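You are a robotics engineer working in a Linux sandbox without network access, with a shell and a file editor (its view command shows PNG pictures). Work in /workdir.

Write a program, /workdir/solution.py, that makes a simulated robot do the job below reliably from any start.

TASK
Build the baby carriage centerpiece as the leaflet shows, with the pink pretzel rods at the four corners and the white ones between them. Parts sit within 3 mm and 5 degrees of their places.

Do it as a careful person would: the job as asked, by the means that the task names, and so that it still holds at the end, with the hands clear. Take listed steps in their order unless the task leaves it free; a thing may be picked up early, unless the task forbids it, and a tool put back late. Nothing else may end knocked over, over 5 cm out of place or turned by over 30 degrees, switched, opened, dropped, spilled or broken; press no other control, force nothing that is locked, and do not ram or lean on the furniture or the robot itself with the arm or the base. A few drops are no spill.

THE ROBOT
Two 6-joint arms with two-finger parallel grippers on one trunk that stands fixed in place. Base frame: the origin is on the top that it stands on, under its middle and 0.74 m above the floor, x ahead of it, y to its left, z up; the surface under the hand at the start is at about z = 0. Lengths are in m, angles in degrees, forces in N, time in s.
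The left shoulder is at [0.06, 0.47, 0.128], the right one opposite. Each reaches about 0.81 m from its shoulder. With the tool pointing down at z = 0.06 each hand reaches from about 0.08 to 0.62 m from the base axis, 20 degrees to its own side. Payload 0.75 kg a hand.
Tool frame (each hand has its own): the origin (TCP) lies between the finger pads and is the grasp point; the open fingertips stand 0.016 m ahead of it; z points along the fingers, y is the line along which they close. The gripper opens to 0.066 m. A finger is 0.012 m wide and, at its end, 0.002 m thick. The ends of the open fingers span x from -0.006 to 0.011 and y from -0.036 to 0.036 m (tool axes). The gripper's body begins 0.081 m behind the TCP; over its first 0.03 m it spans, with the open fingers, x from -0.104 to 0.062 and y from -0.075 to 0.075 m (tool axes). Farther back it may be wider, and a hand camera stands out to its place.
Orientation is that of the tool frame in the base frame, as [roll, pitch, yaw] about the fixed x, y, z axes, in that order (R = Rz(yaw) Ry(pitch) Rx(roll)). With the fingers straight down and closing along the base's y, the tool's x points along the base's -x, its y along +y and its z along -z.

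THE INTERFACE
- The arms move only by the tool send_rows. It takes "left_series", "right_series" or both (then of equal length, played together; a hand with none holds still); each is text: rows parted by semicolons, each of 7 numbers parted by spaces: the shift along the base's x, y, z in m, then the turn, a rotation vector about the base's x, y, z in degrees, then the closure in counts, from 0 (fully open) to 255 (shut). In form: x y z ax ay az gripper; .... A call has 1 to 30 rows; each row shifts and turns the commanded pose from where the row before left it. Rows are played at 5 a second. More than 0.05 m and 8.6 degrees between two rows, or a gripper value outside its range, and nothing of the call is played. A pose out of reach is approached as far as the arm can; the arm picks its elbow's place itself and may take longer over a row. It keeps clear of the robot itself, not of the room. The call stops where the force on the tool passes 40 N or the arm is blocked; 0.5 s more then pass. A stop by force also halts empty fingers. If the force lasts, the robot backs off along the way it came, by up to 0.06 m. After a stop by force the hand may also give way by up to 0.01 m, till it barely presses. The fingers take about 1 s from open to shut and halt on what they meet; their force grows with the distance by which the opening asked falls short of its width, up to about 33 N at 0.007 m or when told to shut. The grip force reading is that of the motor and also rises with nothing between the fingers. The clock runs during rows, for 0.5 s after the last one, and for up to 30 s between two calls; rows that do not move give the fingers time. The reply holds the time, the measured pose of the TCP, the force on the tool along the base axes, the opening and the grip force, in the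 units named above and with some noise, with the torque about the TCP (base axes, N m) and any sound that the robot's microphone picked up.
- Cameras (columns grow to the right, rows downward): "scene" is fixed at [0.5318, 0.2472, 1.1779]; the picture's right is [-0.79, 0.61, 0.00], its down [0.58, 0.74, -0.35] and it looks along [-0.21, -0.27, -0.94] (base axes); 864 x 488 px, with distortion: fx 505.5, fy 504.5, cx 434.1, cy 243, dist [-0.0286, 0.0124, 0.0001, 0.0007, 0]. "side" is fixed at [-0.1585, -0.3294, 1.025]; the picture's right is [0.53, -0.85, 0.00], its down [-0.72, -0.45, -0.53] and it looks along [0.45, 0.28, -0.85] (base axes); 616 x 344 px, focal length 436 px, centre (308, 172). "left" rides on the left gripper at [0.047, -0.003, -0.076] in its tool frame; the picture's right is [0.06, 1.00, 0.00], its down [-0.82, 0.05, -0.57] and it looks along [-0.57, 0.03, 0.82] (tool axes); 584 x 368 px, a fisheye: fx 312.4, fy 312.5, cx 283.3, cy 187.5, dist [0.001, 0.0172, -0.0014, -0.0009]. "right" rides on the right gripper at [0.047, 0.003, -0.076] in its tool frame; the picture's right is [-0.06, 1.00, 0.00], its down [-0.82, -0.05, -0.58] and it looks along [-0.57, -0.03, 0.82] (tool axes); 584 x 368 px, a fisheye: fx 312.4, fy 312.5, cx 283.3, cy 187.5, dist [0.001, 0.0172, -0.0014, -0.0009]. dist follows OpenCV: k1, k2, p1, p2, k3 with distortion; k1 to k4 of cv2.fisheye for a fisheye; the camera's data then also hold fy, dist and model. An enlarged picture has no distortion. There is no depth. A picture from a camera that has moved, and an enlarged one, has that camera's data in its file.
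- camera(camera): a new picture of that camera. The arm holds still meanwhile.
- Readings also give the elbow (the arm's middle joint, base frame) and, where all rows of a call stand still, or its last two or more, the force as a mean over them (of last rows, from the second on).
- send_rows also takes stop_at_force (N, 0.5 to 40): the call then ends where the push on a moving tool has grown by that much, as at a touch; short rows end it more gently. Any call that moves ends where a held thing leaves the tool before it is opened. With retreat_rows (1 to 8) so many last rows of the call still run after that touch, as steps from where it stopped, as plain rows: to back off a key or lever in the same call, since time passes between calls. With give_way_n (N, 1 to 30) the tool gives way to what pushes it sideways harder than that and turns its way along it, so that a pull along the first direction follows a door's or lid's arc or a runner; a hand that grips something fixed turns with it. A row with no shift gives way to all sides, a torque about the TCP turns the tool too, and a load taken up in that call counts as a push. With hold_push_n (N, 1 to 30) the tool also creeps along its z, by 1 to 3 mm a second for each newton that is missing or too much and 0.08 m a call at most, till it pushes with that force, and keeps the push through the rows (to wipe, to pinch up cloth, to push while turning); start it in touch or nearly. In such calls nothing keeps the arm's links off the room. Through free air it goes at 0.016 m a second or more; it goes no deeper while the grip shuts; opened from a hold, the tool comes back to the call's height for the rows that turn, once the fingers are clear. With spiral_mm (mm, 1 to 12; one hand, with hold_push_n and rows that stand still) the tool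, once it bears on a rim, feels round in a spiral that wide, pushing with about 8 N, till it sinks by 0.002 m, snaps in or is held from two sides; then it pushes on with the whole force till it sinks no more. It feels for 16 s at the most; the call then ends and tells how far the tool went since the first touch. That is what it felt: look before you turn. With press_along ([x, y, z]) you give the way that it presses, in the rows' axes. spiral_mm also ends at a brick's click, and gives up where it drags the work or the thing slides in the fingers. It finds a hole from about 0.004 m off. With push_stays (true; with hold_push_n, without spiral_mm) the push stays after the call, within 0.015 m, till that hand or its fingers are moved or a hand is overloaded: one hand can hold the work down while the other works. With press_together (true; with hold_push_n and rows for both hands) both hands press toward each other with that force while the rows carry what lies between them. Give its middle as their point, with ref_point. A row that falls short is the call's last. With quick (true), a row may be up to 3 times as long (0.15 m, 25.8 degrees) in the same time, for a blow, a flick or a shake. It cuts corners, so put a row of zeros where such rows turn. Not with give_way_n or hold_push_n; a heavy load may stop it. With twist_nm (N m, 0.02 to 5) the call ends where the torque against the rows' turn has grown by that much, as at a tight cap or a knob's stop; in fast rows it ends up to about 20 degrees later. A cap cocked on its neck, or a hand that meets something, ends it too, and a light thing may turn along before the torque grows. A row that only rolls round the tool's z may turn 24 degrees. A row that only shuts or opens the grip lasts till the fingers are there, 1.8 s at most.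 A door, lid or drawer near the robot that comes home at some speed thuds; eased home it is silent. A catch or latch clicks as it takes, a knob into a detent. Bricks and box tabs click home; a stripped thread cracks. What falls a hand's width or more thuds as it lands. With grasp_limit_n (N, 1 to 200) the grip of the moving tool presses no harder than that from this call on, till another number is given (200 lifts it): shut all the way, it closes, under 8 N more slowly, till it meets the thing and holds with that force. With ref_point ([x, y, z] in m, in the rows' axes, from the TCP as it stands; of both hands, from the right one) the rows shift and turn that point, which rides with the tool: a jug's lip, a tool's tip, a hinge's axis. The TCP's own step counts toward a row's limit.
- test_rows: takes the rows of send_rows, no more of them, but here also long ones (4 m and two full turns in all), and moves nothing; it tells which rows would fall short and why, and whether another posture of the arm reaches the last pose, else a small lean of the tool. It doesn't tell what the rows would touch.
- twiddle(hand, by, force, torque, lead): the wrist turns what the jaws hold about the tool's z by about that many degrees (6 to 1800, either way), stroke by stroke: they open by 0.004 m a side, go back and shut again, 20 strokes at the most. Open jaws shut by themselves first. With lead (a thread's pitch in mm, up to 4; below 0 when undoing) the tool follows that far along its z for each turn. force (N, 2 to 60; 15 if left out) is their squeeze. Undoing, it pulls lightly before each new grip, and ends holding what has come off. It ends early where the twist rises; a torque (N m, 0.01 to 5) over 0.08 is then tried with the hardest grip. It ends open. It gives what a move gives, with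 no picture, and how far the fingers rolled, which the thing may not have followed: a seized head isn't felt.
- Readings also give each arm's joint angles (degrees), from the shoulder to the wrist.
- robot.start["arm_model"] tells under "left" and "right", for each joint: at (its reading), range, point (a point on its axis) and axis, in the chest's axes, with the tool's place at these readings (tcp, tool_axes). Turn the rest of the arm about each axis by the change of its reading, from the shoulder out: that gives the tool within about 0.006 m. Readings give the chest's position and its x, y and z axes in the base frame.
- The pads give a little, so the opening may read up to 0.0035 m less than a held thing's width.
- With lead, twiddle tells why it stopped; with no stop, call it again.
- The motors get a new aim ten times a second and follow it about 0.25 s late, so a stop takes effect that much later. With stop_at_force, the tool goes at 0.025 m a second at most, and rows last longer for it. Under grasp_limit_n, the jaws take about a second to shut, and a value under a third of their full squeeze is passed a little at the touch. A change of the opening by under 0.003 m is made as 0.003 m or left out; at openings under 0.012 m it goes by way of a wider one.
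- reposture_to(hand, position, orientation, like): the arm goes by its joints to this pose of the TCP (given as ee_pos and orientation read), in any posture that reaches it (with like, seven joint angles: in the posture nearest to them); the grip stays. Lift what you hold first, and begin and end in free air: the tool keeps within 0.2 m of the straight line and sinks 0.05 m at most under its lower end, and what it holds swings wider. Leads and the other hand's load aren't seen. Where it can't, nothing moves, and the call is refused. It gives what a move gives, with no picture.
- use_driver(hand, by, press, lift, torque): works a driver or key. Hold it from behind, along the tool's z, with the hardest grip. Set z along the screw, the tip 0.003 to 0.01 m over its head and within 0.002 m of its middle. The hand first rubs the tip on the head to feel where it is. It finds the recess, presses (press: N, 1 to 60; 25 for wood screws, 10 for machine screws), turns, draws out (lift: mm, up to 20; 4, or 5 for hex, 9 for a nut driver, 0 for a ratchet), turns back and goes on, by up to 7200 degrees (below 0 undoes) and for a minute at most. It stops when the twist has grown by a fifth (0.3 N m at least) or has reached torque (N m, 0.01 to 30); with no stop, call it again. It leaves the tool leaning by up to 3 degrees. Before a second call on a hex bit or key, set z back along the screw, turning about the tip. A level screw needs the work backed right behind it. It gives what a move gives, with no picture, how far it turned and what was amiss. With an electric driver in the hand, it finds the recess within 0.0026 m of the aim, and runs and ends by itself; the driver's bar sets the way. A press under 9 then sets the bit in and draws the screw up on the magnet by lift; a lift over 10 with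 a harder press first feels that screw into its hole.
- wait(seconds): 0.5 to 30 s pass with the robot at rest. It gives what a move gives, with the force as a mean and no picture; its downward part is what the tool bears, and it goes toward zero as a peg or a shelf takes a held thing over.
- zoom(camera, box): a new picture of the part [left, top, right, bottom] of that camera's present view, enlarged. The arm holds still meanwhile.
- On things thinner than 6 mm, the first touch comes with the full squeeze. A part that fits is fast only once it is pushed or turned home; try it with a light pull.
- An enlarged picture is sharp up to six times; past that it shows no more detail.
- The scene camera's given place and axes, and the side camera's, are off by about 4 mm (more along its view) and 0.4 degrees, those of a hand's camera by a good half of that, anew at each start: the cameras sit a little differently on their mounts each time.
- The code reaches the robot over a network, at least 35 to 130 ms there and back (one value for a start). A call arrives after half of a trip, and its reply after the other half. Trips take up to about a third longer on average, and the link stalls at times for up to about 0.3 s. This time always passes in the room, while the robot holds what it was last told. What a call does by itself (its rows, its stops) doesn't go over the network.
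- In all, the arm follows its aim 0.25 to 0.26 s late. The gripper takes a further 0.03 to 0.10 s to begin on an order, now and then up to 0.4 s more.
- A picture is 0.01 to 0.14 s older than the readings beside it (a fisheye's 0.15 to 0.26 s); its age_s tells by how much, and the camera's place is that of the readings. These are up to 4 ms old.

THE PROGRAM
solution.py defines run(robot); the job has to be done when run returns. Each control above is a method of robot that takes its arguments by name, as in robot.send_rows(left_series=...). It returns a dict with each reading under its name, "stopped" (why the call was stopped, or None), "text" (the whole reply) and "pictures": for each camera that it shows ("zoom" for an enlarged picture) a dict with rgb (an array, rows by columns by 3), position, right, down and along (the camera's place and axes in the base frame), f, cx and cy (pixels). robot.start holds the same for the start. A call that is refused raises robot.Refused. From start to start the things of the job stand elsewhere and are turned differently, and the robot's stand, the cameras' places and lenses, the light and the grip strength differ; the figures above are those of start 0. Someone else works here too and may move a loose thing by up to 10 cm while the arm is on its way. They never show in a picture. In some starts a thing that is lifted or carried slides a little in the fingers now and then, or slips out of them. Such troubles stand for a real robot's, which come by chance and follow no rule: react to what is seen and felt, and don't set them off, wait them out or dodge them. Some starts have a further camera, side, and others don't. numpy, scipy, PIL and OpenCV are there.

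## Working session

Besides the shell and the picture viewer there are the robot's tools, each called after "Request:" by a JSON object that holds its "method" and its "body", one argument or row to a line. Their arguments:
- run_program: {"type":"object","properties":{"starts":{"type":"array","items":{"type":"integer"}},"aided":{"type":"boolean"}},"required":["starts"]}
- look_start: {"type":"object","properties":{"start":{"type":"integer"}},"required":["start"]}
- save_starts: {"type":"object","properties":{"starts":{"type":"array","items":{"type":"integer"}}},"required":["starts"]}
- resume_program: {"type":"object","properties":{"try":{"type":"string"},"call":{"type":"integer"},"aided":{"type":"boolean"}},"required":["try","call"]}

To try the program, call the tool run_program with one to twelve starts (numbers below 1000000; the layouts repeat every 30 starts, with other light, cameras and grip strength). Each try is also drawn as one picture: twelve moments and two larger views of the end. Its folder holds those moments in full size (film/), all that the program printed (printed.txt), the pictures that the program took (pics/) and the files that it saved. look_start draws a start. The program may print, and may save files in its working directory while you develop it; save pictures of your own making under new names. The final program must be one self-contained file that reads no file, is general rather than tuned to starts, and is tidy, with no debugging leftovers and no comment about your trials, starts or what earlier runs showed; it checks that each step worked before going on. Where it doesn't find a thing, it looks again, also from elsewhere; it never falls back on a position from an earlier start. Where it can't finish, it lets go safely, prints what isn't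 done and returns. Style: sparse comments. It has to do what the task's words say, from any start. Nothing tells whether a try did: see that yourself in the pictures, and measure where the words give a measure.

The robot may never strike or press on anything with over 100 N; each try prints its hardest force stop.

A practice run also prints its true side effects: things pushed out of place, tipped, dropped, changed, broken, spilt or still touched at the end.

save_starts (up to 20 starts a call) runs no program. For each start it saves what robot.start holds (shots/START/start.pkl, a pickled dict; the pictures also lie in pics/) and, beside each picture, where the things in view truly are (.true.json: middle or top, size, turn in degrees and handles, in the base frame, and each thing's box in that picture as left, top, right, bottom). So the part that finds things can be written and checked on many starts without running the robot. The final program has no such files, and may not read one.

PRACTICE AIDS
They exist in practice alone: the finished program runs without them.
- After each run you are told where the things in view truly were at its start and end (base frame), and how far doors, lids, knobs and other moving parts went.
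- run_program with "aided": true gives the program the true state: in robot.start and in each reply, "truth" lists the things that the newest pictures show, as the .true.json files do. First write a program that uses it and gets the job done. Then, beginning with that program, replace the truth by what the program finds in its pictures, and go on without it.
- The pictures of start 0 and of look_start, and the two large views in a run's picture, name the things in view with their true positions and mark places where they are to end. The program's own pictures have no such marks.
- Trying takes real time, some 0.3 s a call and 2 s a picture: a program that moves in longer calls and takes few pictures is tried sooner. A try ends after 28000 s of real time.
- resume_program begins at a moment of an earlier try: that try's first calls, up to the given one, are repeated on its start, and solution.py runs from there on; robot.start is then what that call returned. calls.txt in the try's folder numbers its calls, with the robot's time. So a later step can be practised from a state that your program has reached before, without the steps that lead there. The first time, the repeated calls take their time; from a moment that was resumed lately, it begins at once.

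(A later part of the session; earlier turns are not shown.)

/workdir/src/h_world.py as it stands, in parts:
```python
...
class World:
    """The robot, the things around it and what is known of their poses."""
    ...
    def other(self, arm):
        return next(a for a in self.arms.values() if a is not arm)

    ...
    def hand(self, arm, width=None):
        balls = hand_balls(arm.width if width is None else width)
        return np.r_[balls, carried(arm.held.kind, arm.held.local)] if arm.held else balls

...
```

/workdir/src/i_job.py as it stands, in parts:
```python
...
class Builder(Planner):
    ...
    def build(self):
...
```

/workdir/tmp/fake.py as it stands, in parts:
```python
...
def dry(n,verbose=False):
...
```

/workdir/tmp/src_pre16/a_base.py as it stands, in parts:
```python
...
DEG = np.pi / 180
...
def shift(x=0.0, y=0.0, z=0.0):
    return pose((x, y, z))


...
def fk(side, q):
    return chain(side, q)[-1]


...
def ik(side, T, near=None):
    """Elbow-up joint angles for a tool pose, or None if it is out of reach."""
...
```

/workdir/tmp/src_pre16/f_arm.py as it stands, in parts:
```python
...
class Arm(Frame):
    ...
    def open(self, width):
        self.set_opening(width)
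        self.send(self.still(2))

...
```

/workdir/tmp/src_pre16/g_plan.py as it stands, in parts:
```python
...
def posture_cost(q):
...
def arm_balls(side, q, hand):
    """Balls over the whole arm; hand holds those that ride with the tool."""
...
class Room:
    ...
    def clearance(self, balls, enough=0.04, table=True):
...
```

```bash
cd /workdir && cat src/g_plan.py src/h_world.py
```

```text
# ---------------------------------------------------------------- planning

FURNITURE = mm(((-50, 50), (-50, 50), (0, 60)), ((-32, 32), (-32, 32), (0, 1100)), ((740, 1200), (-600, 600), (0, 150)),
               ((-50, 170), (360, 580), (0, 25)), ((-50, 170), (-580, -360), (0, 25)),
               ((-10, 130), (400, 540), (0, 170)), ((-10, 130), (-540, -400), (0, 170)))


def posture_cost(q):
    if q is None or (q < Q_LOW + 4 * DEG).any() or (q > Q_HIGH - 4 * DEG).any() or q[2] < 40 * DEG or q[4] < 15 * DEG:
        return np.inf
    d = q / DEG
    over = np.array([(56 - d[2]) / 10, (d[2] - 150) / 15, (30 - d[4]) / 12, (d[4] - 112) / 8, (abs(d[3]) - 70) / 60,
                     (abs(d[5]) - 150) / 20, (-45 - d[1]) / 30])
    return (np.maximum(over, 0) ** 2).sum()


def arm_balls(side, q, hand):
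    """Balls over the whole arm; hand holds those that ride with the tool."""
    frames = chain(side, q)
    elbow, wrist = frames[2][:3, 3], frames[4][:3, 3]
    links = [np.r_[elbow + s * (wrist - elbow), 0.045] for s in (0, 0.2, 0.4, 0.6, 0.8)]
    links += [np.r_[apply(frames[1], (0, y, UPPER)), 0.026] for y in (-0.02, 0.02)]
    return np.r_[np.c_[apply(frames[-1], hand[:, :3]), hand[:, 3]], links]


def carried(kind, in_hand):
    return np.c_[apply(in_hand, kind.points), np.zeros(len(kind.points))]


class Room:
    """Obstacles: the table, boxes for furniture and things, balls for another arm."""

    def __init__(self, things, balls=None):
        parts = [(FURNITURE, np.eye(4))] + [(kind.boxes, T) for kind, T in things]
        self.R = np.concatenate([[T[:3, :3]] * len(boxes) for boxes, T in parts])
        self.centre = np.concatenate([apply(T, boxes.mean(2)) for boxes, T in parts])
        self.half = np.concatenate([np.ptp(boxes, axis=2) / 2 for boxes, _ in parts])
        self.extent = np.einsum('nij,nj->ni', np.abs(self.R), self.half)
        self.balls = balls

    def clearance(self, balls, enough=0.04, table=True):
        P, r = balls[:, :3], balls[:, 3]
        low, high = (P - r[:, None]).min(0) - enough, (P + r[:, None]).max(0) + enough
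        least = min(enough, (P[:, 2] - r).min()) if table else enough
        near = ((self.centre + self.extent > low) & (self.centre - self.extent < high)).all(1)
        if near.any():
            d = np.abs((P - self.centre[near, None]) @ self.R[near]) - self.half[near, None]
            least = min(least, (np.sqrt((np.maximum(d, 0) ** 2).sum(2)) + np.minimum(d.max(2), 0) - r).min())
        if self.balls is not None:
            least = min(least, (cdist(P, self.balls[:, :3]) - r[:, None] - self.balls[:, 3]).min())
        return least


def joint_line(side, a, b, step=0.02):
    """Postures from a (left out) to b, about one step of the hand apart."""
    sweep = np.abs(b - a) @ (0.45, 0.45, 0.35, 0.2, 0.2, 0.15)
    return [a + s * (b - a) for s in np.linspace(0, 1, int(sweep / step) + 2)[1:]]


def tool_line(side, q, goal, step=0.01):
    """Postures along the straight line to a tool pose, or None if it leaves the arm's reach."""
    start, path = fk(side, q), [q]
    distance, angle = gap(start, goal)
    for s in np.linspace(0, 1, int(max(distance, angle * 0.15) / step) + 2)[1:]:
        q = ik(side, blend(start, goal, s), path[-1])
        if q is None or (q < Q_LOW).any() or (q > Q_HIGH).any() or q[2] < 28 * DEG:
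            return None
        path.append(q)
    return path[1:]


def route(side, start, goal, hand, room):
    """Corners of a free path in joint space; near its ends it may be as tight as they are."""
    def free(q):
        return room.clearance(arm_balls(side, q, hand))

    def ladder(q):
        """Ways straight up from a posture, each with its cost and the room at its top."""
        rungs, least = [q], free(q)
        need, found = min(least - 0.002, 0.02), []
        while least >= need and len(rungs) < 8:
            found.append((0.08 * len(rungs) + 40 * max(0.022 - least, 0), rungs, least - 0.002))
            q = ik(side, shift(z=0.025) @ fk(side, q), q)
            rungs, least = rungs + [q], free(q) if posture_cost(q) < np.inf else -np.inf
        return found

    def passable(up, vias, down, margin):
        ends = [(rungs[-1], least) for _, rungs, least in (up, down)]
        corners = [ends[0][0], *vias, ends[1][0]]
        if any(free(q) < margin for q in vias):
            return False
        line = [q for a, b in zip(corners, corners[1:]) for q in joint_line(side, a, b, 0.012)]
        return all(free(line[i]) > min([margin] + [least + 0.08 * np.abs(line[i] - q).max() for q, least in ends])
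                   for i in sorted(range(len(line)), key=lambda i: (i % 8 != 3, i % 2)))

    pairs = sorted(((up, down) for up in ladder(start) for down in ladder(goal)), key=lambda p: p[0][0] + p[1][0])
    for up, down in pairs:
        if passable(up, [], down, 0.022):
            return up[1] + down[1][::-1]
    rng, paths = np.random.default_rng(0), []
    for k in range(1200):
        up, down = pairs[int(rng.uniform() ** 2 * len(pairs))]
        a, b = up[1][-1], down[1][-1]
        back, fold, pitch, swing = rng.uniform((0, -35, -25, -25), (50, 30, 25, 25)) * DEG * rng.uniform(0.15, 1)
        lift = np.array([swing * (k % 3 == 0), -back, fold, 0, back - fold + pitch * (k % 4 == 0), 0])
        shares = [(rng.uniform(),), (0, 1), np.sort(rng.uniform(size=2)), (0, 0.5, 1)][k % 7 % 4]
        vias = [a + np.clip(s + rng.normal(size=6) * 0.35 * (k % 5 > 1), 0, 1) * (b - a) + lift * rng.uniform(0, 1.5) for s in shares]
        for q in vias:
            q[4] = np.clip(q[4], 20 * DEG, 120 * DEG)
        if all(posture_cost(q) < np.inf for q in vias):
            length = np.linalg.norm(np.diff([a, *vias, b], axis=0) * (1, 1, 1, 0.4, 0.4, 0.2), axis=1).sum()
            paths.append((length + up[0] + down[0], up, vias, down))
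    for margin in (0.022, 0.012):
        for _, up, vias, down in sorted(paths, key=lambda p: p[0]):
            if passable(up, vias, down, margin):
                return up[1] + vias + down[1][::-1]
    return None


def viewpoints(side, mount, focus, distances, heights=(20, 35, 50, 65, 80)):
    """Postures, with their costs, from which the hand camera has the focus in the free part of its picture."""
    sight = unit((-0.3, 0, 1))
    base = tool_pose(mount[:3, 3], sight, EY)
    for distance in distances:
        for height in np.array(heights) * DEG:
            for bearing in np.arange(0, 360, 15) * DEG:
                out = np.r_[np.cos(height) * np.array([np.cos(bearing), np.sin(bearing)]), np.sin(height)]
                eye = tool_pose(focus + distance * out, -out, np.cross(EZ, out))
                for roll in np.array([0, 180, 60, -60, 120, -120]) * DEG:
                    q = ik(side, eye @ turn(EZ, roll) @ inv(base))
                    if posture_cost(q) < 3:
                        yield posture_cost(q), q, eye[:3, 3]


# ---------------------------------------------------------------- looking

ON_TABLE = spread(8, 8, 0.1, 0.03, 0.03, 5)
PER_PICTURE = spread(1.5, 1.5, 1.5, 0.01, 0.01, 0.01)
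PARKED = np.array([0, -50, 115, 0, 105, 0]) * DEG


class World:
    """The robot, the things around it and what is known of their poses."""

    def __init__(self, robot):
        self.robot, self.belief, self.things, self.templates = robot, Belief(), [], {}
        self.arms = {side: Arm(robot, self.belief, side) for side in SHOULDER}
        self.cameras = {side: arm.camera for side, arm in self.arms.items()}
        self.lenses = {name: View(pic) for name, pic in robot.start['pictures'].items()}
        self.fixed = [name for name in ('scene', 'side') if name in self.lenses]
        for name in self.fixed:
            stand = Frame(self.belief, None, self.lenses[name].T, spread(4, 4, 7, 0.4, 0.4, 0.4))
            self.cameras[name] = Frame(self.belief, stand, np.eye(4), PER_PICTURE)
        self.kitchen = self.add(UNSEEN_KITCHEN, None, np.eye(4), spread(0, 40, 0, 0, 0, 0))

    def other(self, arm):
        return next(a for a in self.arms.values() if a is not arm)

    def add(self, kind, parent, local, cov):
        self.things.append(Thing(self.belief, kind, parent, local, cov))
        return self.things[-1]

    def all_of(self, *kinds):
        return [t for t in self.things if t.kind in kinds]

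    def masks(self, arm, q=None):
        frames = chain(arm.side, arm.joints if q is None else q)
        links = Shape()
        for a, b, r in ((1, 2, 0.06), (2, 4, 0.042)):
            links.tube(frames[a][:3, 3], frames[b][:3, 3], r, ROBOT, weight=0)
        return [(hand_mask(arm.width), frames[-1]), (links, np.eye(4))]

    def scenery(self, but=()):
        return ([(t.kind.shape, t.T) for t in self.things if t not in but]
                + [m for arm in self.arms.values() for m in self.masks(arm)])

    def hand(self, arm, width=None):
        balls = hand_balls(arm.width if width is None else width)
        return np.r_[balls, carried(arm.held.kind, arm.held.local)] if arm.held else balls

    def room(self, arm, but=(), alone=False):
        other = self.other(arm)
        balls = arm_balls(other.side, other.joints, self.hand(other)) + (0, 0, 0, 0.02)
        return Room([(t.kind, t.T) for t in self.things if t not in but and t is not arm.held], None if alone else balls)

    def try_travel(self, arm, goal):
        """Takes an arm to a posture if there is a free way; returns whether there was."""
        if arm.astray:
            arm.resync()
        corners = route(arm.side, arm.joints, goal, self.hand(arm), self.room(arm))
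        if corners is None:
            return False
        path = []
        for a, b in zip(corners, corners[1:]):
            line = joint_line(arm.side, a, b, 0.04 if arm.held else 0.05)
            path += line[:-1] + [0.3 * line[-2 % len(line)] + 0.7 * b, b]
        if arm.follow(path):
            raise Failed(f'the {arm.side} arm was stopped on its way')
        return True

    def travel(self, arm, goal):
        if not self.try_travel(arm, goal):
            self.park(self.other(arm))
            if not self.try_travel(arm, goal):
                raise Failed(f'there is no free way for the {arm.side} arm')

    def park(self, arm):
        return np.abs(arm.joints - PARKED).max() < 6 * DEG or self.try_travel(arm, PARKED + arm.offset * (0, 0, 0, 1, 1, 1))

    def park_both(self):
        return all([self.park(arm) for arm in 2 * list(self.arms.values())][2:])

    def in_sight(self, name, things):
        """The points on some things' edges that a camera should see now; None if there are hardly any."""
        lens = self.lenses[name]
        lens.T = self.cameras[name].T
        points = np.concatenate([apply(t.T, Edges(t.kind.shape, t.T, lens, self.scenery([t]), 6).P) for t in things])
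        return points if len(points) > 5 else None

    def picture(self, name, points=None, margin=0.0):
        """A whole picture, or one enlarged to the given points."""
        lens, camera = self.lenses[name], self.cameras[name]
        if name in self.fixed:
            # What the hands have measured never quite agrees with a far camera.
            camera.reset(camera.parent, np.eye(4), PER_PICTURE)
        lens.T = camera.T
        if points is None:
            reply = self.robot.camera(camera=name)
            view = View(reply['pictures'][name])
        else:
            uv = np.clip(lens.pixels(points), 0, lens.size)
            middle = (uv.min(0) + uv.max(0)) / 2
            size = np.ptp(uv, axis=0) + 2 * margin * lens.f / np.linalg.norm(points.mean(0) - lens.T[:3, 3])
            shape = np.ones(2) if name in self.arms else lens.size / lens.size[0]
            size = shape * np.clip((size / shape).max(), lens.size[0] / 6, (lens.size / shape).min())
            corner = np.clip(middle - size / 2, 0, lens.size - size)
            reply = self.robot.zoom(camera=name, box=np.r_[corner, corner + size].astype(int).tolist())
            view = View(reply['pictures']['zoom'])
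        for side, arm in self.arms.items():
            if side == name:
                arm.note(ik(name, view.T @ inv(arm.mount), arm.q))
            elif side + '_ee_pos' in reply:
                arm.read(reply)
        view.name, view.T = name, camera.T
        return view

    def model(self, thing, with_load):
        """A thing's shape, with or without what stands on it, and all that may hide it."""
        load = [t for t in self.things if t is not thing and t.rides_on(thing)] if with_load else []
        shape = Shape().add(thing.kind.shape) if load else thing.kind.shape
        for t in load:
            shape.add(t.kind.shape, inv(thing.T) @ t.T, 0.6)
        return shape, self.scenery([thing] + load)

    def see(self, view, thing, with_load=False, least=0.45):
        """Fits a thing near where it is believed to be and takes the result in; None if it is hardly in view, else its support."""
        camera, (shape, others) = self.cameras[view.name], self.model(thing, with_load)
        view.T, T = camera.T, thing.T
        cov = 2 * self.belief.doubt(camera, thing) + spread(0.3, 0.3, 0.3, 0.15, 0.15, 0.15)
        e = Edges(shape, T, view, others, step=12)
        if len(e.P) < 4:
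            return None
        blur = e.blur(cov)
        starts = [T] + [S for _, S in (shift_search(shape, T, view, min(blur * 1.2, 150), others, 3) if blur > 12 else [])]
        reach = min(blur, max(12, blur * 0.4)) * np.median(e.depth) / view.f
        fit = max((Fit(shape, start, [view], cov, others, reach, T) for start in starts), key=lambda f: f.support * f.count ** 0.2)
        trace('fit', view, thing, fit, shape, others, blur)
        if fit.count >= 10 and fit.support >= least:
            self.belief.observe(camera, thing, fit.info, fit.pull)
            return fit.support
        return 0.0 if fit.count >= 40 else None

    def rethink(self, views, thing, with_load=False, guesses=None):
        """Searches all the views together for a thing that may have moved unnoticed; returns whether it had."""
        (shape, others), T, play = self.model(thing, with_load), thing.T, thing.play()
        starts = [(S, 1.5 * MM) for S in guesses or ()]
        draws = np.random.default_rng(0).multivariate_normal(np.zeros(6), play, 10)
        for view in views:
            view.T = self.cameras[view.name].T
            e = Edges(shape, T, view, others, step=12)
            if len(e.P) > 8 and not guesses:
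                pixels = np.clip(e.blur(play) * 0.6, 12, 100)
                found = cheapest([(-score, S) for d in np.r_[[np.zeros(6)], draws, -draws]
                                  for score, S in shift_search(shape, T @ twist(d), view, pixels, others)], 3)
                starts += [(S, reach) for _, S in found for reach in mm(2, 5)[:len(views)]]
        cov = 2 * self.belief.doubt(self.cameras[views[0].name], thing) + spread(0.3, 0.3, 0.3, 0.15, 0.15, 0.15)
        here = Fit(shape, T, views, cov, others, 1 * MM)
        fits = [Fit(shape, S, views, cov + play, others, reach, S if guesses else T) for S, reach in starts]
        best = max([f for f in fits if f.count > max(0.6 * here.count, 30)], key=lambda f: f.support, default=here)
        trace('rethink', thing.kind.name, len(views), here.support, best.support, untwist(inv(T) @ best.T) / np.r_[[MM] * 3, [DEG] * 3])
        if best.support < max(0.52, here.support + (0.1 if len(views) > 1 else 0.18)):
            return False
        trace('JUMPED')
        thing.local = thing.local @ inv(T) @ best.T
        thing.loosen(0.1 * play)
        return any([self.see(view, thing, with_load) for view in views])

    def find(self, view, thing, with_load=False, least=0.45):
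        """Like see, but searches more widely where the fit is poor."""
        support = self.see(view, thing, with_load, least)
        return 1.0 if support is not None and support < 0.6 and self.rethink([view], thing, with_load) else support

    def calibrate_mount(self, arm):
        view = self.lenses[arm.side]
        view.T = arm.camera.T
        shape, cov = finger_outline(arm.width), 2 * self.belief.doubt(arm.camera, arm)
        fit = max((Fit(shape, T, [view], cov, (), 3 * MM, arm.T) for _, T in shift_search(shape, arm.T, view, 24, (), 4)),
                  key=lambda f: f.support)
        if fit.support > 0.4:
            self.belief.observe(arm.camera, arm, fit.info, fit.pull)

    def whole(self, kind):
        """A thing's shape with all that stands on it."""
        shape = Shape().add(kind.shape)
        known = self.all_of(kind) if kind in (CHASSIS, *STOCK) else []
        for base in known:
            for t in self.things:
                if t is not base and t.rides_on(base):
                    shape.add(t.kind.shape, inv(base.T) @ t.T)
        for part, T in () if known else STOCK.get(kind, ()):
            shape.add(part.shape, T)
        return shape

    def locate(self, kind, ground, but=(), was=None):
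        """Searches for a kind of thing on the table and checks the likely places in enlarged pictures."""
        shape, name, likely = self.whole(kind), ground.view.name, []
        drift = self.cameras[name].T @ inv(ground.eye)
        for rest in kind.rests:
            template = Template(Shape().add(shape, rest))
            likely += [(score, drift @ T @ rest, rest) for score, T in ground.search(template, 8)]
        room = Room([(t.kind, t.T) for t in self.things if t not in but and not t.parent and t.kind not in FIXTURES])
        likely = [c for c in sorted(likely, key=lambda c: -c[0])
                  if room.clearance(np.r_[apply(c[1], kind.middle)[:2], 0.01, 0][None], table=False) > -0.009]
        others, best = self.scenery(but), (0.0, None)
        for _ in range(4):
            if not likely or best[0] > 0.62:
                break
            view = self.picture(name, apply(likely[0][1], shape.corners()), 0.025)
            here = [np.linalg.norm(apply(c[1], kind.middle) - apply(likely[0][1], kind.middle)) < 0.04 for c in likely]
            for _, T, rest in [c for c, near in zip(likely, here) if near][:4]:
                cov = moved_cov(spread(4, 4, 5, 0.6, 0.6, 4), inv(rest))
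                fit = Fit(shape, T, [view], cov, others, 5 * MM)
                fit = Fit(shape, fit.T, [view], cov, others, 2.5 * MM)
                trace('locate', view, kind, fit, shape, others, 0)
                merit = fit.support - (0 if was is None else 0.02 * gap(was, fit.T)[1])
                if fit.count > 25 and merit > best[0]:
                    best = merit, (fit, rest, view)
            likely = [c for c, near in zip(likely, here) if not near]
        return best

    def settle_on_table(self, thing, fit, rest, view):
        """Takes in a fresh fit of a thing, and that it lies on the table."""
        thing.rest, thing.seat, thing.home = rest, None, False
        thing.reset(None, fit.T, np.eye(6) * 0.02 ** 2)
        self.belief.observe(self.cameras[view.name], thing, fit.info, np.zeros(6))
        level = thing.T @ inv(rest)
        miss = untwist(inv(thing.T) @ flat(level[0, 3], level[1, 3], yaw_of(level)) @ rest)
        loose = 0.1 if thing.steady else 2.0
        info = np.linalg.inv(moved_cov(spread(1e3, 1e3, loose, loose, loose, 1e3), inv(rest)))
        self.belief.observe(None, thing, info, info @ miss)

    def outlooks(self, low, high):
        """Pictures of a patch of the table: from the fixed cameras, then from the hands at several places."""
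        self.park_both()
        for name in self.fixed:
            yield Ground(self.picture(name), low, high)
        xs, ys = (np.linspace(a, b, 2 * int((b - a) / 0.35) + 3)[1::2] for a, b in zip(low, high))
        for focus in [np.array([x, y, 0]) for x in xs for y in ys]:
            for arm in sorted(self.arms.values(), key=lambda a: np.linalg.norm(SHOULDER[a.side] - focus)):
                if not arm.held and self.go_look(arm, focus[None], (0.36, 0.44), 65):
                    yield Ground(self.picture(arm.side), np.maximum(low, focus[:2] - 0.25), np.minimum(high, focus[:2] + 0.25))
                    self.park(arm)
                    break

    def go_look(self, arm, keys, distances, height, room=None, scenery=None, taste=lambda out: 0):
        """Takes a hand camera to where it sees the key points, best from about the given height in degrees."""
        room, focus = room or self.room(arm), keys.mean(0)
        scenery = scenery or [(t.kind.shape, t.T) for t in self.things]
        options = list(viewpoints(arm.side, arm.mount, focus, distances))
        here = apply(inv(arm.camera.T), focus)
        if unit(here) @ unit((0, -0.3, 1)) > 0.95 and 0.85 * min(distances) < np.linalg.norm(here) < 1.15 * max(distances):
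            options.append((-2.0, arm.joints, arm.camera.T[:3, 3]))
        if not options:
            return False
        eyes = np.array([eye for _, _, eye in options])
        hidden = np.mean([cast_all(scenery, key, unit(eyes - key))[0] < np.linalg.norm(eyes - key, axis=1) for key in keys], 0)
        scores = [0.25 * cost + 4 * h + 0.15 * np.abs(q - arm.joints).sum() + taste(unit(eye - focus))
                  + ((np.arcsin(unit(eye - focus)[2]) / DEG - height) / 25) ** 2 for (cost, q, eye), h in zip(options, hidden)]
        hand, tried, arm.closure = self.hand(arm, OPEN), 0, 0
        for k in np.argsort(scores):
            q = options[k][1]
            if room.clearance(arm_balls(arm.side, q, hand)) > 0.025:
                trace('vantage', arm.side, options[k][2] - focus, 'hidden', float(hidden[k]), 'score', float(scores[k]))
                tried += 1
                if options[k][0] < 0 or self.try_travel(arm, q):
                    return True
                if tried > 3:
                    break
        return False

    def glances(self, thing, standing=True, targets=None):
        """Enlarged pictures of a thing, or of some things on it: from the cameras as they stand, then from new places."""
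        def outline():
            return np.concatenate([apply(t.T, t.kind.points) for t in targets])

        targets = targets or [thing]
        shown = {name: len(points) for name in self.cameras if standing and (points := self.in_sight(name, targets)) is not None}
        for name in sorted(shown, key=lambda n: -shown[n]):
            yield self.picture(name, outline(), 0.035)
        middle = (outline().min(0) + outline().max(0)) / 2
        keys, used = (middle + outline()[::len(outline()) // 6]) / 2, []
        for arm in 2 * sorted(self.arms.values(), key=lambda a: np.linalg.norm(SHOULDER[a.side] - middle)):
            scenery = [(t.kind.shape, t.T) for t in self.things if t not in targets] + self.masks(self.other(arm))
            if not arm.held and self.go_look(arm, keys, (0.2, 0.26, 0.32), 45, None, scenery,
                                             lambda out: 6 * sum(max(out @ u - 0.7, 0) for u in used)):
                used.append(unit(arm.camera.T[:3, 3] - middle))
                yield self.picture(arm.side, outline(), 0.035)

    def confirm(self, thing):
        thing.loosen(thing.play())
        return any(self.see(view, thing.root, True) and self.see(view, thing, least=0.53) for view in self.glances(thing))

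    def redness(self, view, rod):
        view.T = self.cameras[view.name].T
        eye = view.T[:3, 3]
        spots = apply(rod.T, np.random.default_rng(0).uniform((-3, -3, 55), (3, 3, 125), (400, 3)) * MM)
        rays, uv = unit(spots - eye), view.pixels(spots)
        bare = cast_all(self.scenery([rod]), eye, rays)[0] > np.linalg.norm(spots - eye, axis=1)
        rgb = sample(view.rgb, uv)[bare & view.inside(uv)] + 8.0
        rgb = rgb[rgb.max(1) < 258]
        return np.median(np.log(rgb[:, 0] / rgb[:, 1])) if len(rgb) > 50 else np.nan

    def sort_rods(self):
        """Tells the four pink rods from the four white ones by how they compare within each picture."""
        rods, rack, votes = self.all_of(WHITE_ROD), self.all_of(ROD_RACK)[0], np.zeros(8)
        for view in self.glances(rack, targets=rods):
            if not self.find(view, rack, True):
                continue
            red = np.array([self.redness(view, rod) for rod in rods])
            trace('redness', view.name, red)
            if np.isfinite(red).sum() > 4:
                low, high = np.nanmin(red), np.nanmax(red)
                votes += np.nan_to_num((red - (low + high) / 2) / max(high - low, 0.2))
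            if np.ptp(np.sort(votes)[3:5]) > 1:
                break
        trace('votes', votes)
        if np.ptp(np.sort(votes)[3:5]) < 0.4:
            raise Missing(rack)
        for k in np.argsort(votes)[4:]:
            rods[k].kind = PINK_ROD

    def survey_kitchen(self, view):
        """Measures how the table, and with it the wall and the counter, stand to the robot."""
        (shape, others), camera = self.model(self.kitchen, False), self.cameras[view.name]
        view.T = camera.T
        fits = [Fit(shape, shift(y=y), [view], spread(0.1, 5, 7, 0.4, 0.4, 0.4), others, 8 * MM) for y in np.arange(-0.035, 0.07, 0.01)]
        best = max(fits, key=lambda f: f.support * f.count ** 0.2)
        trace('kitchen', view.name, best.T[1, 3] / MM, best.support, best.count, np.array([f.support for f in fits]))
        if best.support > 0.65 and best.count > 40:
            self.kitchen.kind, self.kitchen.local = KITCHEN, shift(y=best.T[1, 3])
            self.belief.observe(camera, self.kitchen, np.diag([0, (4 * MM) ** -2, 0, 0, 0, 0]), np.zeros(6))

    def survey(self):
        missing = [CHASSIS, PANEL_RACK, ROD_RACK, DECK, LEAFLET, HOOD, HANDLE]
        for count, ground in enumerate(self.outlooks((0, -0.62), (0.78, 0.55))):
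            for kind in list(missing):
                support, found = self.locate(kind, ground)
                trace('survey', ground.view.name, kind.name, round(support, 2))
                if support < (0.55 if count + 1 < len(self.fixed) else 0.47):
                    continue
                thing = self.add(kind, None, found[0].T, ON_TABLE)
                for part, T in STOCK.get(kind, ()):
                    self.add(part, thing, T, spread(0.6, 0.6, 0.3, 2, 2, 1))
                self.settle_on_table(thing, *found)
                missing.remove(kind)
            if self.kitchen.kind is UNSEEN_KITCHEN and ground.view.name in self.fixed:
                self.survey_kitchen(ground.view)
            if not missing:
                return
        raise Failed('not found: ' + ', '.join(kind.name for kind in missing))

    def refind(self, thing):
        """Finds a thing that was moved on the table, or fell on it."""
        load, was = [t for t in self.things if t.rides_on(thing)], thing.T
        middle = apply(was, thing.kind.middle)[:2]
        for ground in self.outlooks(middle - 0.16, middle + 0.16):
            support, found = self.locate(thing.kind, ground, load, was)
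            trace('refind', ground.view.name, thing.kind.name, round(support, 2))
            if support > 0.47:
                self.settle_on_table(thing, *found)
                trace('moved by', untwist(inv(was) @ thing.T) / np.r_[[MM] * 3, [DEG] * 3])
                return
        raise Failed(f'the {thing.kind.name} cannot be found')

    def census(self):
        """Checks with the fixed cameras that nothing on the table was moved."""
        for thing in [t for t in self.things if not t.parent and t.kind not in FIXTURES]:
            views = (self.picture(name, apply(thing.T, self.whole(thing.kind).corners()), 0.02)
                     for name in self.fixed if self.in_sight(name, [thing]) is not None)
            seen = []
            if not any(seen.append(self.find(view, thing, True)) or seen[-1] for view in views) and 0 in seen:
                trace('census', thing.kind.name, seen)
                raise Missing(thing)
```

```bash
cd /workdir && cat src/f_arm.py src/e_belief.py
```

```text
# ---------------------------------------------------------------- the arms

def read_pose(reply, side):
    return pose(reply[side + '_ee_pos'], Rotation.from_euler('xyz', reply[side + '_orientation'], degrees=True).as_matrix())


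def read_joints(reply, side):
    """Joint angles from the joint and the pose readings together, which is finer than either."""
    q = np.array(reply[side + '_joint angles'])[[0, 1, 3, 4, 5, 6]] * DEG * SPIN[side]
    T, F = read_pose(reply, side), fk(side, q)
    weight = np.r_[[1 / 5e-5] * 3, [1 / (0.05 * DEG)] * 9]
    miss = np.r_[T[:3, 3] - F[:3, 3], rotvec(T[:3, :3] @ F[:3, :3].T), np.zeros(6)]
    return q + np.linalg.lstsq(np.r_[jacobian(side, q), np.eye(6)] * weight[:, None], miss * weight, rcond=None)[0]


def loads(side, q):
    """Rough gravity torques on the joints, in N m."""
    frames = chain(side, q)
    places = np.array([f[:3, 3] for f in frames])
    axes = np.array([f[:3, k] for f, k in zip(frames, (2, 1, 1, 2, 1, 2))])
    masses = [(1, 8.0, 0.3 * places[1] + 0.7 * places[2]), (2, 7.0, (places[2] + places[4]) / 2),
              (4, 7.0, 0.55 * places[4] + 0.45 * places[6])]
    return np.array([sum(w * axes[j] @ np.cross(c - places[j], -EZ) for last, w, c in masses if j <= last) for j in range(6)])


def friction(side, q):
    """Middle and half width of the band in which each joint may rest off its aim."""
    g = loads(side, q)
    middle = np.array([0, 0.2, 0, 0, 0, 0]) + np.array([0, 0.19, 0.12, 0.46, 0.46, 0]) * g
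    half = np.array([0.14, 0.47, 0.48, 0.16, 0.22, 0.13]) + np.array([0, 0.09, 0, 0, 0, 0]) * np.abs(g)
    return middle * DEG, half * DEG


class Arm(Frame):
    """An arm. Its state is the offset of the true joint angles from those read; its frame is the true tool frame."""

    def __init__(self, robot, belief, side):
        self.robot, self.side, self.parent, self.belief = robot, side, None, belief
        self.at = belief.grow(self, np.diag((np.array([1, 1.2, 1.2, 2.2, 2.5, 2.2]) * DEG) ** 2))
        self.offset, self.q, self.held, self.closure = np.zeros(6), read_joints(robot.start, side), None, 0
        self.width = self.hold = robot.start[side + '_gripper_width']
        self.limit = 200
        self.mount = inv(fk(side, self.q)) @ View(robot.start['pictures'][side]).T
        self.camera = Frame(belief, self, self.mount, spread(2, 2, 2.5, 0.25, 0.25, 0.25))
        self.command, self.aim, self.astray = None, None, True
        self.trim, self.trim_cov = np.zeros((6, 2)), np.tile(np.diag([0.08, 0.05]) ** 2 * DEG ** 2, (6, 1, 1))

    @property
    def joints(self):
        return self.q + self.offset

    @property
    def T(self):
        return fk(self.side, self.joints)

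    def sensitivity(self):
        J = jacobian(self.side, self.joints)
        S = np.zeros((6, len(self.belief.P)))
        S[:, self.at] = np.r_[J[:3] + np.cross(self.T[:3, 3], J[3:].T).T, J[3:]]
        return S

    def correct(self, step):
        self.offset = self.offset + step

    def note(self, q):
        travel = np.abs(q - self.q)
        share = np.minimum((travel + 0.2 * travel.max()) / 0.5, 1)
        self.loosen(np.diag((0.3 * DEG * share) ** 2 + (0.03 * DEG) ** 2 * np.minimum(travel / (0.3 * DEG), 1)))
        self.q = q

    def read(self, reply):
        self.note(read_joints(reply, self.side))
        self.width = reply[self.side + '_gripper_width']

    def band(self, q):
        middle, half = friction(self.side, q)
        return middle + self.trim[:, 0], np.maximum(half + self.trim[:, 1], 0.4 * half)

    def learn(self, lag, moved, way):
        """Updates each joint's band from how far it stayed off its aim after a move in free air."""
        middle, half = self.band(self.q)
        sweep = min(np.abs(moved[:3]).max() / 0.3, 1)
        self.trim_cov += np.diag([0.004 + 0.035 * sweep, 0.002 + 0.015 * sweep]) ** 2 * DEG ** 2
        miss = np.clip(lag - middle + way * half, -0.5 * DEG, 0.5 * DEG)
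        for j in np.flatnonzero(way * (sweep < 0.15)):
            h, P = np.array([1, -way[j]]), self.trim_cov[j]
            gain = P @ h / (h @ P @ h + (0.14 * DEG) ** 2)
            self.trim[j] += gain * miss[j]
            P -= np.outer(gain, h @ P)

    def resync(self):
        """Gives the arm an absolute aim; rows only ever add to it."""
        self.astray = False
        T = fk(self.side, self.q - self.band(self.q)[0])
        angles = np.round(Rotation.from_matrix(T[:3, :3]).as_euler('xyz', degrees=True), 1)
        self.command = pose(np.round(T[:3, 3], 4), Rotation.from_euler('xyz', angles, degrees=True).as_matrix())
        like = np.insert(self.q * SPIN[self.side], 2, 0) / DEG
        try:
            self.read(self.robot.reposture_to(hand=self.side, position=self.command[:3, 3].tolist(), orientation=angles.tolist(),
                                              like=like.round(1).tolist()))
        except self.robot.Refused:
            self.command = fk(self.side, self.q)
        self.aim = ik(self.side, self.command, self.q)

    def rows_to(self, aim):
        aim = np.r_[aim[:2], max(aim[2], 22 * DEG), aim[3:]]
        goal, rows = fk(self.side, aim), []
        distance, angle = gap(self.command, goal)
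        for left in range(int(max(distance / 0.048, angle / (8.3 * DEG))) + 1, 0, -1):
            T = blend(self.command, goal, 1 / left)
            step = np.round(T[:3, 3] - self.command[:3, 3], 4)
            spin = np.round(rotvec(T[:3, :3] @ self.command[:3, :3].T) / DEG, 1)
            self.command = pose(self.command[:3, 3] + step, rot(spin * DEG) @ self.command[:3, :3])
            rows.append(' '.join([f'{v:.4f}' for v in step] + [f'{v:.1f}' for v in spin] + [str(self.closure)]))
        self.aim = ik(self.side, self.command, aim)
        return rows

    def send(self, rows, **options):
        for i in range(0, len(rows), 30):
            try:
                reply = self.robot.send_rows(**{self.side + '_series': ';'.join(rows[i:i + 30])}, **options)
                self.read(reply)
            except self.robot.Refused as refusal:
                reply = {'stopped': f'refused: {refusal}'}
            if reply['stopped']:
                self.command, self.aim, self.astray = fk(self.side, self.q), self.q.copy(), True
                return reply['stopped']

    def still(self, count):
        return [f'0 0 0 0 0 0 {self.closure}'] * count

    def follow(self, path, free=True):
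        """Moves through postures, leading each joint by its friction; returns why it was stopped, if it was."""
        before, rows = self.q, []
        path = np.r_[[self.q], np.array(path) - self.offset]
        steps = np.diff(path, axis=0)
        ways = np.sign(steps) * (np.abs(steps).sum(0) > 0.02 * DEG)
        for q, way in zip(path, np.r_[ways[:1], ways]):
            middle, half = self.band(q)
            rows += self.rows_to(q - middle + way * half)
        lead = self.aim
        stopped = self.send(rows + self.still(2) + self.rows_to(path[-1] - middle))
        trace('log', 'move', self.side, before, path[-1], self.q, lead, ways[-1], self.trim.copy(), free, len(rows), bool(self.held))
        if free and not stopped:
            self.learn(self.q - lead, self.q - before, ways[-1])
        if self.held and (stopped or self.width < self.hold - 1.5 * MM) and self.shut(self.limit) < 1.2 * MM:
            raise Dropped(self.held)
        return stopped

    def glide(self, goal, step=0.012, free=True):
        path = tool_line(self.side, self.joints, goal, step)
        if path is None:
            raise Failed(f'a pose is out of the {self.side} arm\'s reach')
        return self.follow(path, free)

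    def settle(self, goal, near=0.8 * MM, tries=3):
        for _ in range(tries):
            distance, angle = gap(self.T, goal)
            if distance + 0.03 * angle < near or self.glide(goal):
                break

    def set_opening(self, width):
        self.closure = int(np.clip(round(255 * (1 - width / OPEN)), 0, 255))

    def open(self, width):
        self.set_opening(width)
        self.send(self.still(2))

    def shut(self, limit):
        self.closure, self.limit = 255, limit
        for _ in range(8):
            before = self.width
            self.send(self.still(3), grasp_limit_n=limit)
            if abs(self.width - before) < 0.5 * MM:
                break
        self.hold = self.width
        return self.width


# ---------------------------------------------------------------- one Kalman filter over all poses

def adjoint(T):
    R = T[:3, :3]
    A = np.zeros((6, 6))
    A[:3, :3] = A[3:, 3:] = R
    A[:3, 3:] = np.cross(T[:3, 3], R.T).T
    return A


def moved_cov(cov, T):
    """A covariance given in the frame T, seen from the frame in which T is given."""
    return adjoint(T) @ cov @ adjoint(T).T


class Belief:
    def __init__(self):
        self.P, self.frames = np.zeros((0, 0)), []

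    def grow(self, frame, cov):
        self.P = block_diag(self.P, cov)
        self.frames.append(frame)
        return slice(len(self.P) - len(cov), len(self.P))

    def link(self, a, b):
        """How the state's errors move frame b relative to frame a, in b's axes."""
        return adjoint(inv(b.T)) @ (b.sensitivity() - (a.sensitivity() if a else 0))

    def doubt(self, a, b):
        H = self.link(a, b)
        return H @ self.P @ H.T

    def observe(self, a, b, info, pull):
        """Takes in a measurement of b relative to a, given in information form about the present estimate."""
        def between():
            return inv(a.T) @ b.T if a else b.T

        H = self.link(a, b)
        PH = self.P @ H.T
        S = H @ PH
        gain = np.linalg.inv(np.eye(6) + info @ S)
        goal = between() @ twist(S @ gain @ pull)
        step = PH @ gain @ pull
        for _ in range(3):
            for frame in self.frames:
                frame.correct(step[frame.at])
            step = PH @ np.linalg.solve(S + 1e-10 * np.eye(6), untwist(inv(between()) @ goal))
        self.P = self.P - PH @ gain @ info @ PH.T
        self.P = (self.P + self.P.T) / 2


class Frame:
    """A pose relative to a parent frame, with its share of the filter's state."""

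    def __init__(self, belief, parent, local, cov):
        self.belief, self.parent, self.local = belief, parent, local
        self.at = belief.grow(self, cov)

    @property
    def T(self):
        return self.parent.T @ self.local if self.parent else self.local

    def sensitivity(self):
        S = self.parent.sensitivity() if self.parent else np.zeros((6, len(self.belief.P)))
        S[:, self.at] = adjoint(self.T)
        return S

    def correct(self, step):
        self.local = self.local @ twist(step)

    def loosen(self, cov):
        self.belief.P[self.at, self.at] += cov

    def reset(self, parent, local, cov):
        self.parent, self.local = parent, local
        self.belief.P[self.at] = self.belief.P[:, self.at] = 0
        self.loosen(cov)

    def attach(self, parent):
        H, P = self.belief.link(parent, self), self.belief.P
        self.parent, self.local = parent, inv(parent.T) @ self.T if parent else self.T
        P[self.at] = H @ P
        P[:, self.at] = P @ H.T

    def rides_on(self, other):
        return self is other or bool(self.parent) and self.parent.rides_on(other)


class Thing(Frame):
    def __init__(self, belief, kind, parent, local, cov):
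        super().__init__(belief, parent, local, cov)
        self.kind, self.rest, self.origin = kind, np.eye(4), None
        self.seat, self.placed, self.home = None, None, False
        self.setbacks, self.shunned = 0, []

    @property
    def root(self):
        return self.parent.root if isinstance(self.parent, Thing) else self

    @property
    def steady(self):
        return self.kind in (CHASSIS, DECK, HOOD, *STOCK)

    def play(self):
        """How it may have moved unnoticed, as a covariance in its own frame."""
        if self.seat:
            way = np.r_[self.local[:3, :3].T @ self.seat.way, 0, 0, 0]
            return spread(0.6, 0.6, 0.6, 2, 2, 2) + np.outer(way, way) * (4 * MM) ** 2
        if isinstance(self.parent, Thing):
            return spread(1.5, 1.5, 1, 3, 3, 3)
        if self.parent:
            return moved_cov(spread(5, 0.3, 5, 1.5, 8, 1.5), inv(self.local) @ pose(PAD))
        about = pose(self.kind.middle, self.rest[:3, :3].T)
        return moved_cov(spread(6, 6, 0.1, 0.05, 0.05, 3) if self.steady else spread(5, 5, 5, 7, 14, 5), about)


class Missing(Failed):
    def __init__(self, thing):
        super().__init__(f'the {thing.kind.name} is not where it was')
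        self.thing = thing


class Stuck(Missing):
    def __init__(self, thing):
        Failed.__init__(self, f'there is no way to fit the {thing.kind.name}')
        self.thing = thing


class Dropped(Failed):
    def __init__(self, thing):
        super().__init__(f'the {thing.kind.name} slipped out of the fingers')
        self.thing = thing
```

```bash
cd /workdir && cat > tmp/t40.py <<'E'
import sys; sys.path.insert(0,'tmp')
from fake import *
import fake, traceback
G=Builder.build.__globals__
ot=World.travel
def travel(s,arm,goal):
    try: ot(s,arm,goal)
    except Failed as e:
        traceback.print_stack(limit=5)
        room=s.room(arm);hand=s.hand(arm)
        print('start',(arm.joints/DEG).round(),room.clearance(arm_balls(arm.side,arm.joints,hand)),posture_cost(arm.joints),'goal',(goal/DEG).round(),room.clearance(arm_balls(arm.side,goal,hand)),posture_cost(goal),'held',bool(arm.held))
        print('other',(s.other(arm).joints/DEG).round())
        pickle.dump((arm.side,arm.joints,goal,hand,room),open(f'tmp/route_{sys.argv[1]}.pkl','wb'))
        for nm,q in(('start',arm.joints),('goal',goal)):
            print(nm,fk(arm.side,q)[:3,3].round(3),fk(arm.side,q)[:3,2].round(2))
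            for k in range(8):
                q=ik(arm.side,shift(z=.025)@fk(arm.side,q),q)
                if q is None: break
                print('  ',(q/DEG).round(),round(room.clearance(arm_balls(arm.side,q,hand)),4),posture_cost(q))
        sys.exit()
World.travel=travel
dry(int(sys.argv[1]))
E
(./py tmp/t40.py 18 > tmp/o18.txt 2>&1 &) ; ./py tmp/t40.py 3 > tmp/o3.txt 2>&1; sleep 20; cat tmp/o18.txt tmp/o3.txt; nproc
```

```text
  File "/workdir/src/i_job.py", line 571, in work_on
    if self.advance(steps, fresh):
  File "/workdir/src/i_job.py", line 564, in advance
    self.put(plan)
  File "/workdir/src/i_job.py", line 455, in put
    self.go(arm, plan.goal(seat.stroke + 0.016))
  File "/workdir/src/i_job.py", line 244, in go
    self.travel(arm, q)
  File "/workdir/tmp/t40.py", line 9, in travel
    traceback.print_stack(limit=5)
start [ 36. -34. 133. -10.  70.  43.] 0.02200000000000007 0.0 goal [ 75.  20.  57.   7.  90. -29.] 0.010436036347081299 0.0 held True
other [  0. -50. 115.   0. 105.   0.]
Traceback (most recent call last):
  File "/workdir/tmp/t40.py", line 7, in travel
    try: ot(s,arm,goal)
         ~~^^^^^^^^^^^^
  File "/workdir/src/h_world.py", line 73, in travel
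    raise Failed(f'there is no free way for the {arm.side} arm')
Failed: there is no free way for the right arm

During handling of the above exception, another exception occurred:

Traceback (most recent call last):
  File "/workdir/tmp/t40.py", line 22, in <module>
    dry(int(sys.argv[1]))
    ~~~^^^^^^^^^^^^^^^^^^
  File "/workdir/tmp/fake.py", line 42, in dry
    try: w.build(); o.append('parked' if w.park_both() else 'NOPARK')
         ~~~~~~~^^
  File "/workdir/src/i_job.py", line 617, in build
    self.work_on(stages[0], fresh)
    ~~~~~~~~~~~~^^^^^^^^^^^^^^^^^^
  File "/workdir/src/i_job.py", line 571, in work_on
    if self.advance(steps, fresh):
       ~~~~~~~~~~~~^^^^^^^^^^^^^^
  File "/workdir/src/i_job.py", line 564, in advance
    self.put(plan)
    ~~~~~~~~^^^^^^
  File "/workdir/src/i_job.py", line 455, in put
    self.go(arm, plan.goal(seat.stroke + 0.016))
    ~~~~~~~^^^^^^^^^^^^^^^^^^^^^^^^^^^^^^^^^^^^^
  File "/workdir/src/i_job.py", line 244, in go
    self.travel(arm, q)
    ~~~~~~~~~~~^^^^^^^^
  File "/workdir/tmp/t40.py", line 13, in travel
    pickle.dump((arm.side,arm.joints,goal,hand,room),open(f'tmp/route_{sys.argv[1]}.pkl','wb'))
    ~~~~~~~~~~~^^^^^^^^^^^^^^^^^^^^^^^^^^^^^^^^^^^^^^^^^^^^^^^^^^^^^^^^^^^^^^^^^^^^^^^^^^^^^^^^
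_pickle.PicklingError: Can't pickle <class 'Room'>: attribute lookup Room on builtins failed
  File "/workdir/src/i_job.py", line 571, in work_on
    if self.advance(steps, fresh):
  File "/workdir/src/i_job.py", line 564, in advance
    self.put(plan)
  File "/workdir/src/i_job.py", line 455, in put
    self.go(arm, plan.goal(seat.stroke + 0.016))
  File "/workdir/src/i_job.py", line 244, in go
    self.travel(arm, q)
  File "/workdir/tmp/t40.py", line 9, in travel
    traceback.print_stack(limit=5)
start [ 30. -38. 135.  -8.  70.  32.] 0.0220000000000001 0.0 goal [ 75.  20.  57.   7.  90. -29.] 0.01043603634708124 0.0 held True
other [  0. -50. 115.   0. 105.   0.]
Traceback (most recent call last):
  File "/workdir/tmp/t40.py", line 7, in travel
    try: ot(s,arm,goal)
         ~~^^^^^^^^^^^^
  File "/workdir/src/h_world.py", line 73, in travel
    raise Failed(f'there is no free way for the {arm.side} arm')
Failed: there is no free way for the right arm

During handling of the above exception, another exception occurred:

Traceback (most recent call last):
  File "/workdir/tmp/t40.py", line 22, in <module>
    dry(int(sys.argv[1]))
    ~~~^^^^^^^^^^^^^^^^^^
  File "/workdir/tmp/fake.py", line 42, in dry
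    try: w.build(); o.append('parked' if w.park_both() else 'NOPARK')
         ~~~~~~~^^
  File "/workdir/src/i_job.py", line 617, in build
    self.work_on(stages[0], fresh)
    ~~~~~~~~~~~~^^^^^^^^^^^^^^^^^^
  File "/workdir/src/i_job.py", line 571, in work_on
    if self.advance(steps, fresh):
       ~~~~~~~~~~~~^^^^^^^^^^^^^^
  File "/workdir/src/i_job.py", line 564, in advance
    self.put(plan)
    ~~~~~~~~^^^^^^
  File "/workdir/src/i_job.py", line 455, in put
    self.go(arm, plan.goal(seat.stroke + 0.016))
    ~~~~~~~^^^^^^^^^^^^^^^^^^^^^^^^^^^^^^^^^^^^^
  File "/workdir/src/i_job.py", line 244, in go
    self.travel(arm, q)
    ~~~~~~~~~~~^^^^^^^^
  File "/workdir/tmp/t40.py", line 13, in travel
    pickle.dump((arm.side,arm.joints,goal,hand,room),open(f'tmp/route_{sys.argv[1]}.pkl','wb'))
    ~~~~~~~~~~~^^^^^^^^^^^^^^^^^^^^^^^^^^^^^^^^^^^^^^^^^^^^^^^^^^^^^^^^^^^^^^^^^^^^^^^^^^^^^^^^
_pickle.PicklingError: Can't pickle <class 'Room'>: attribute lookup Room on builtins failed
2
```

```bash
cd /workdir && sed -i "s/pickle.dump((arm.side,arm.joints,goal,hand,room)/pickle.dump((arm.side,arm.joints,goal,hand,room.__dict__,[(t.kind.name,t.T) for t in s.things])/" tmp/t40.py && ./py tmp/t40.py 3 2>&1 | tail -24
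```

```text
    if self.advance(steps, fresh):
  File "/workdir/src/i_job.py", line 564, in advance
    self.put(plan)
  File "/workdir/src/i_job.py", line 455, in put
    self.go(arm, plan.goal(seat.stroke + 0.016))
  File "/workdir/src/i_job.py", line 244, in go
    self.travel(arm, q)
  File "/workdir/tmp/t40.py", line 9, in travel
    traceback.print_stack(limit=5)
start [ 30. -38. 135.  -8.  70.  32.] 0.0220000000000001 0.0 goal [ 75.  20.  57.   7.  90. -29.] 0.01043603634708124 0.0 held True
other [  0. -50. 115.   0. 105.   0.]
start [ 0.25 -0.39  0.17] [ 0.26 -0.   -0.97]
   [ 30. -39. 130.  -8.  75.  31.] 0.0296 0.0
   [ 30. -39. 126.  -8.  80.  30.] 0.0296 0.0
   [ 30. -38. 120.  -7.  85.  30.] 0.0296 0.0
   [ 30. -37. 115.  -7.  89.  29.] 0.0309 0.0
   [ 30. -36. 110.  -7.  93.  29.] 0.04 0.0
   [ 30. -35. 104.  -7.  98.  28.] 0.04 0.0
   [ 30. -33.  97.  -8. 102.  27.] 0.04 0.0
   [ 30. -31.  91.  -8. 107.  27.] 0.04 0.0
goal [0.16 0.01 0.27] [-0.07  0.25 -0.97]
   [ 75.  22.  49.   7.  96. -28.] 0.0104 0.47206803991111823
   [ 75.  25.  38.   8. 103. -27.] 0.012 inf
   [ 75.  34.  16.   8. 117. -25.] 0.0168 inf
```

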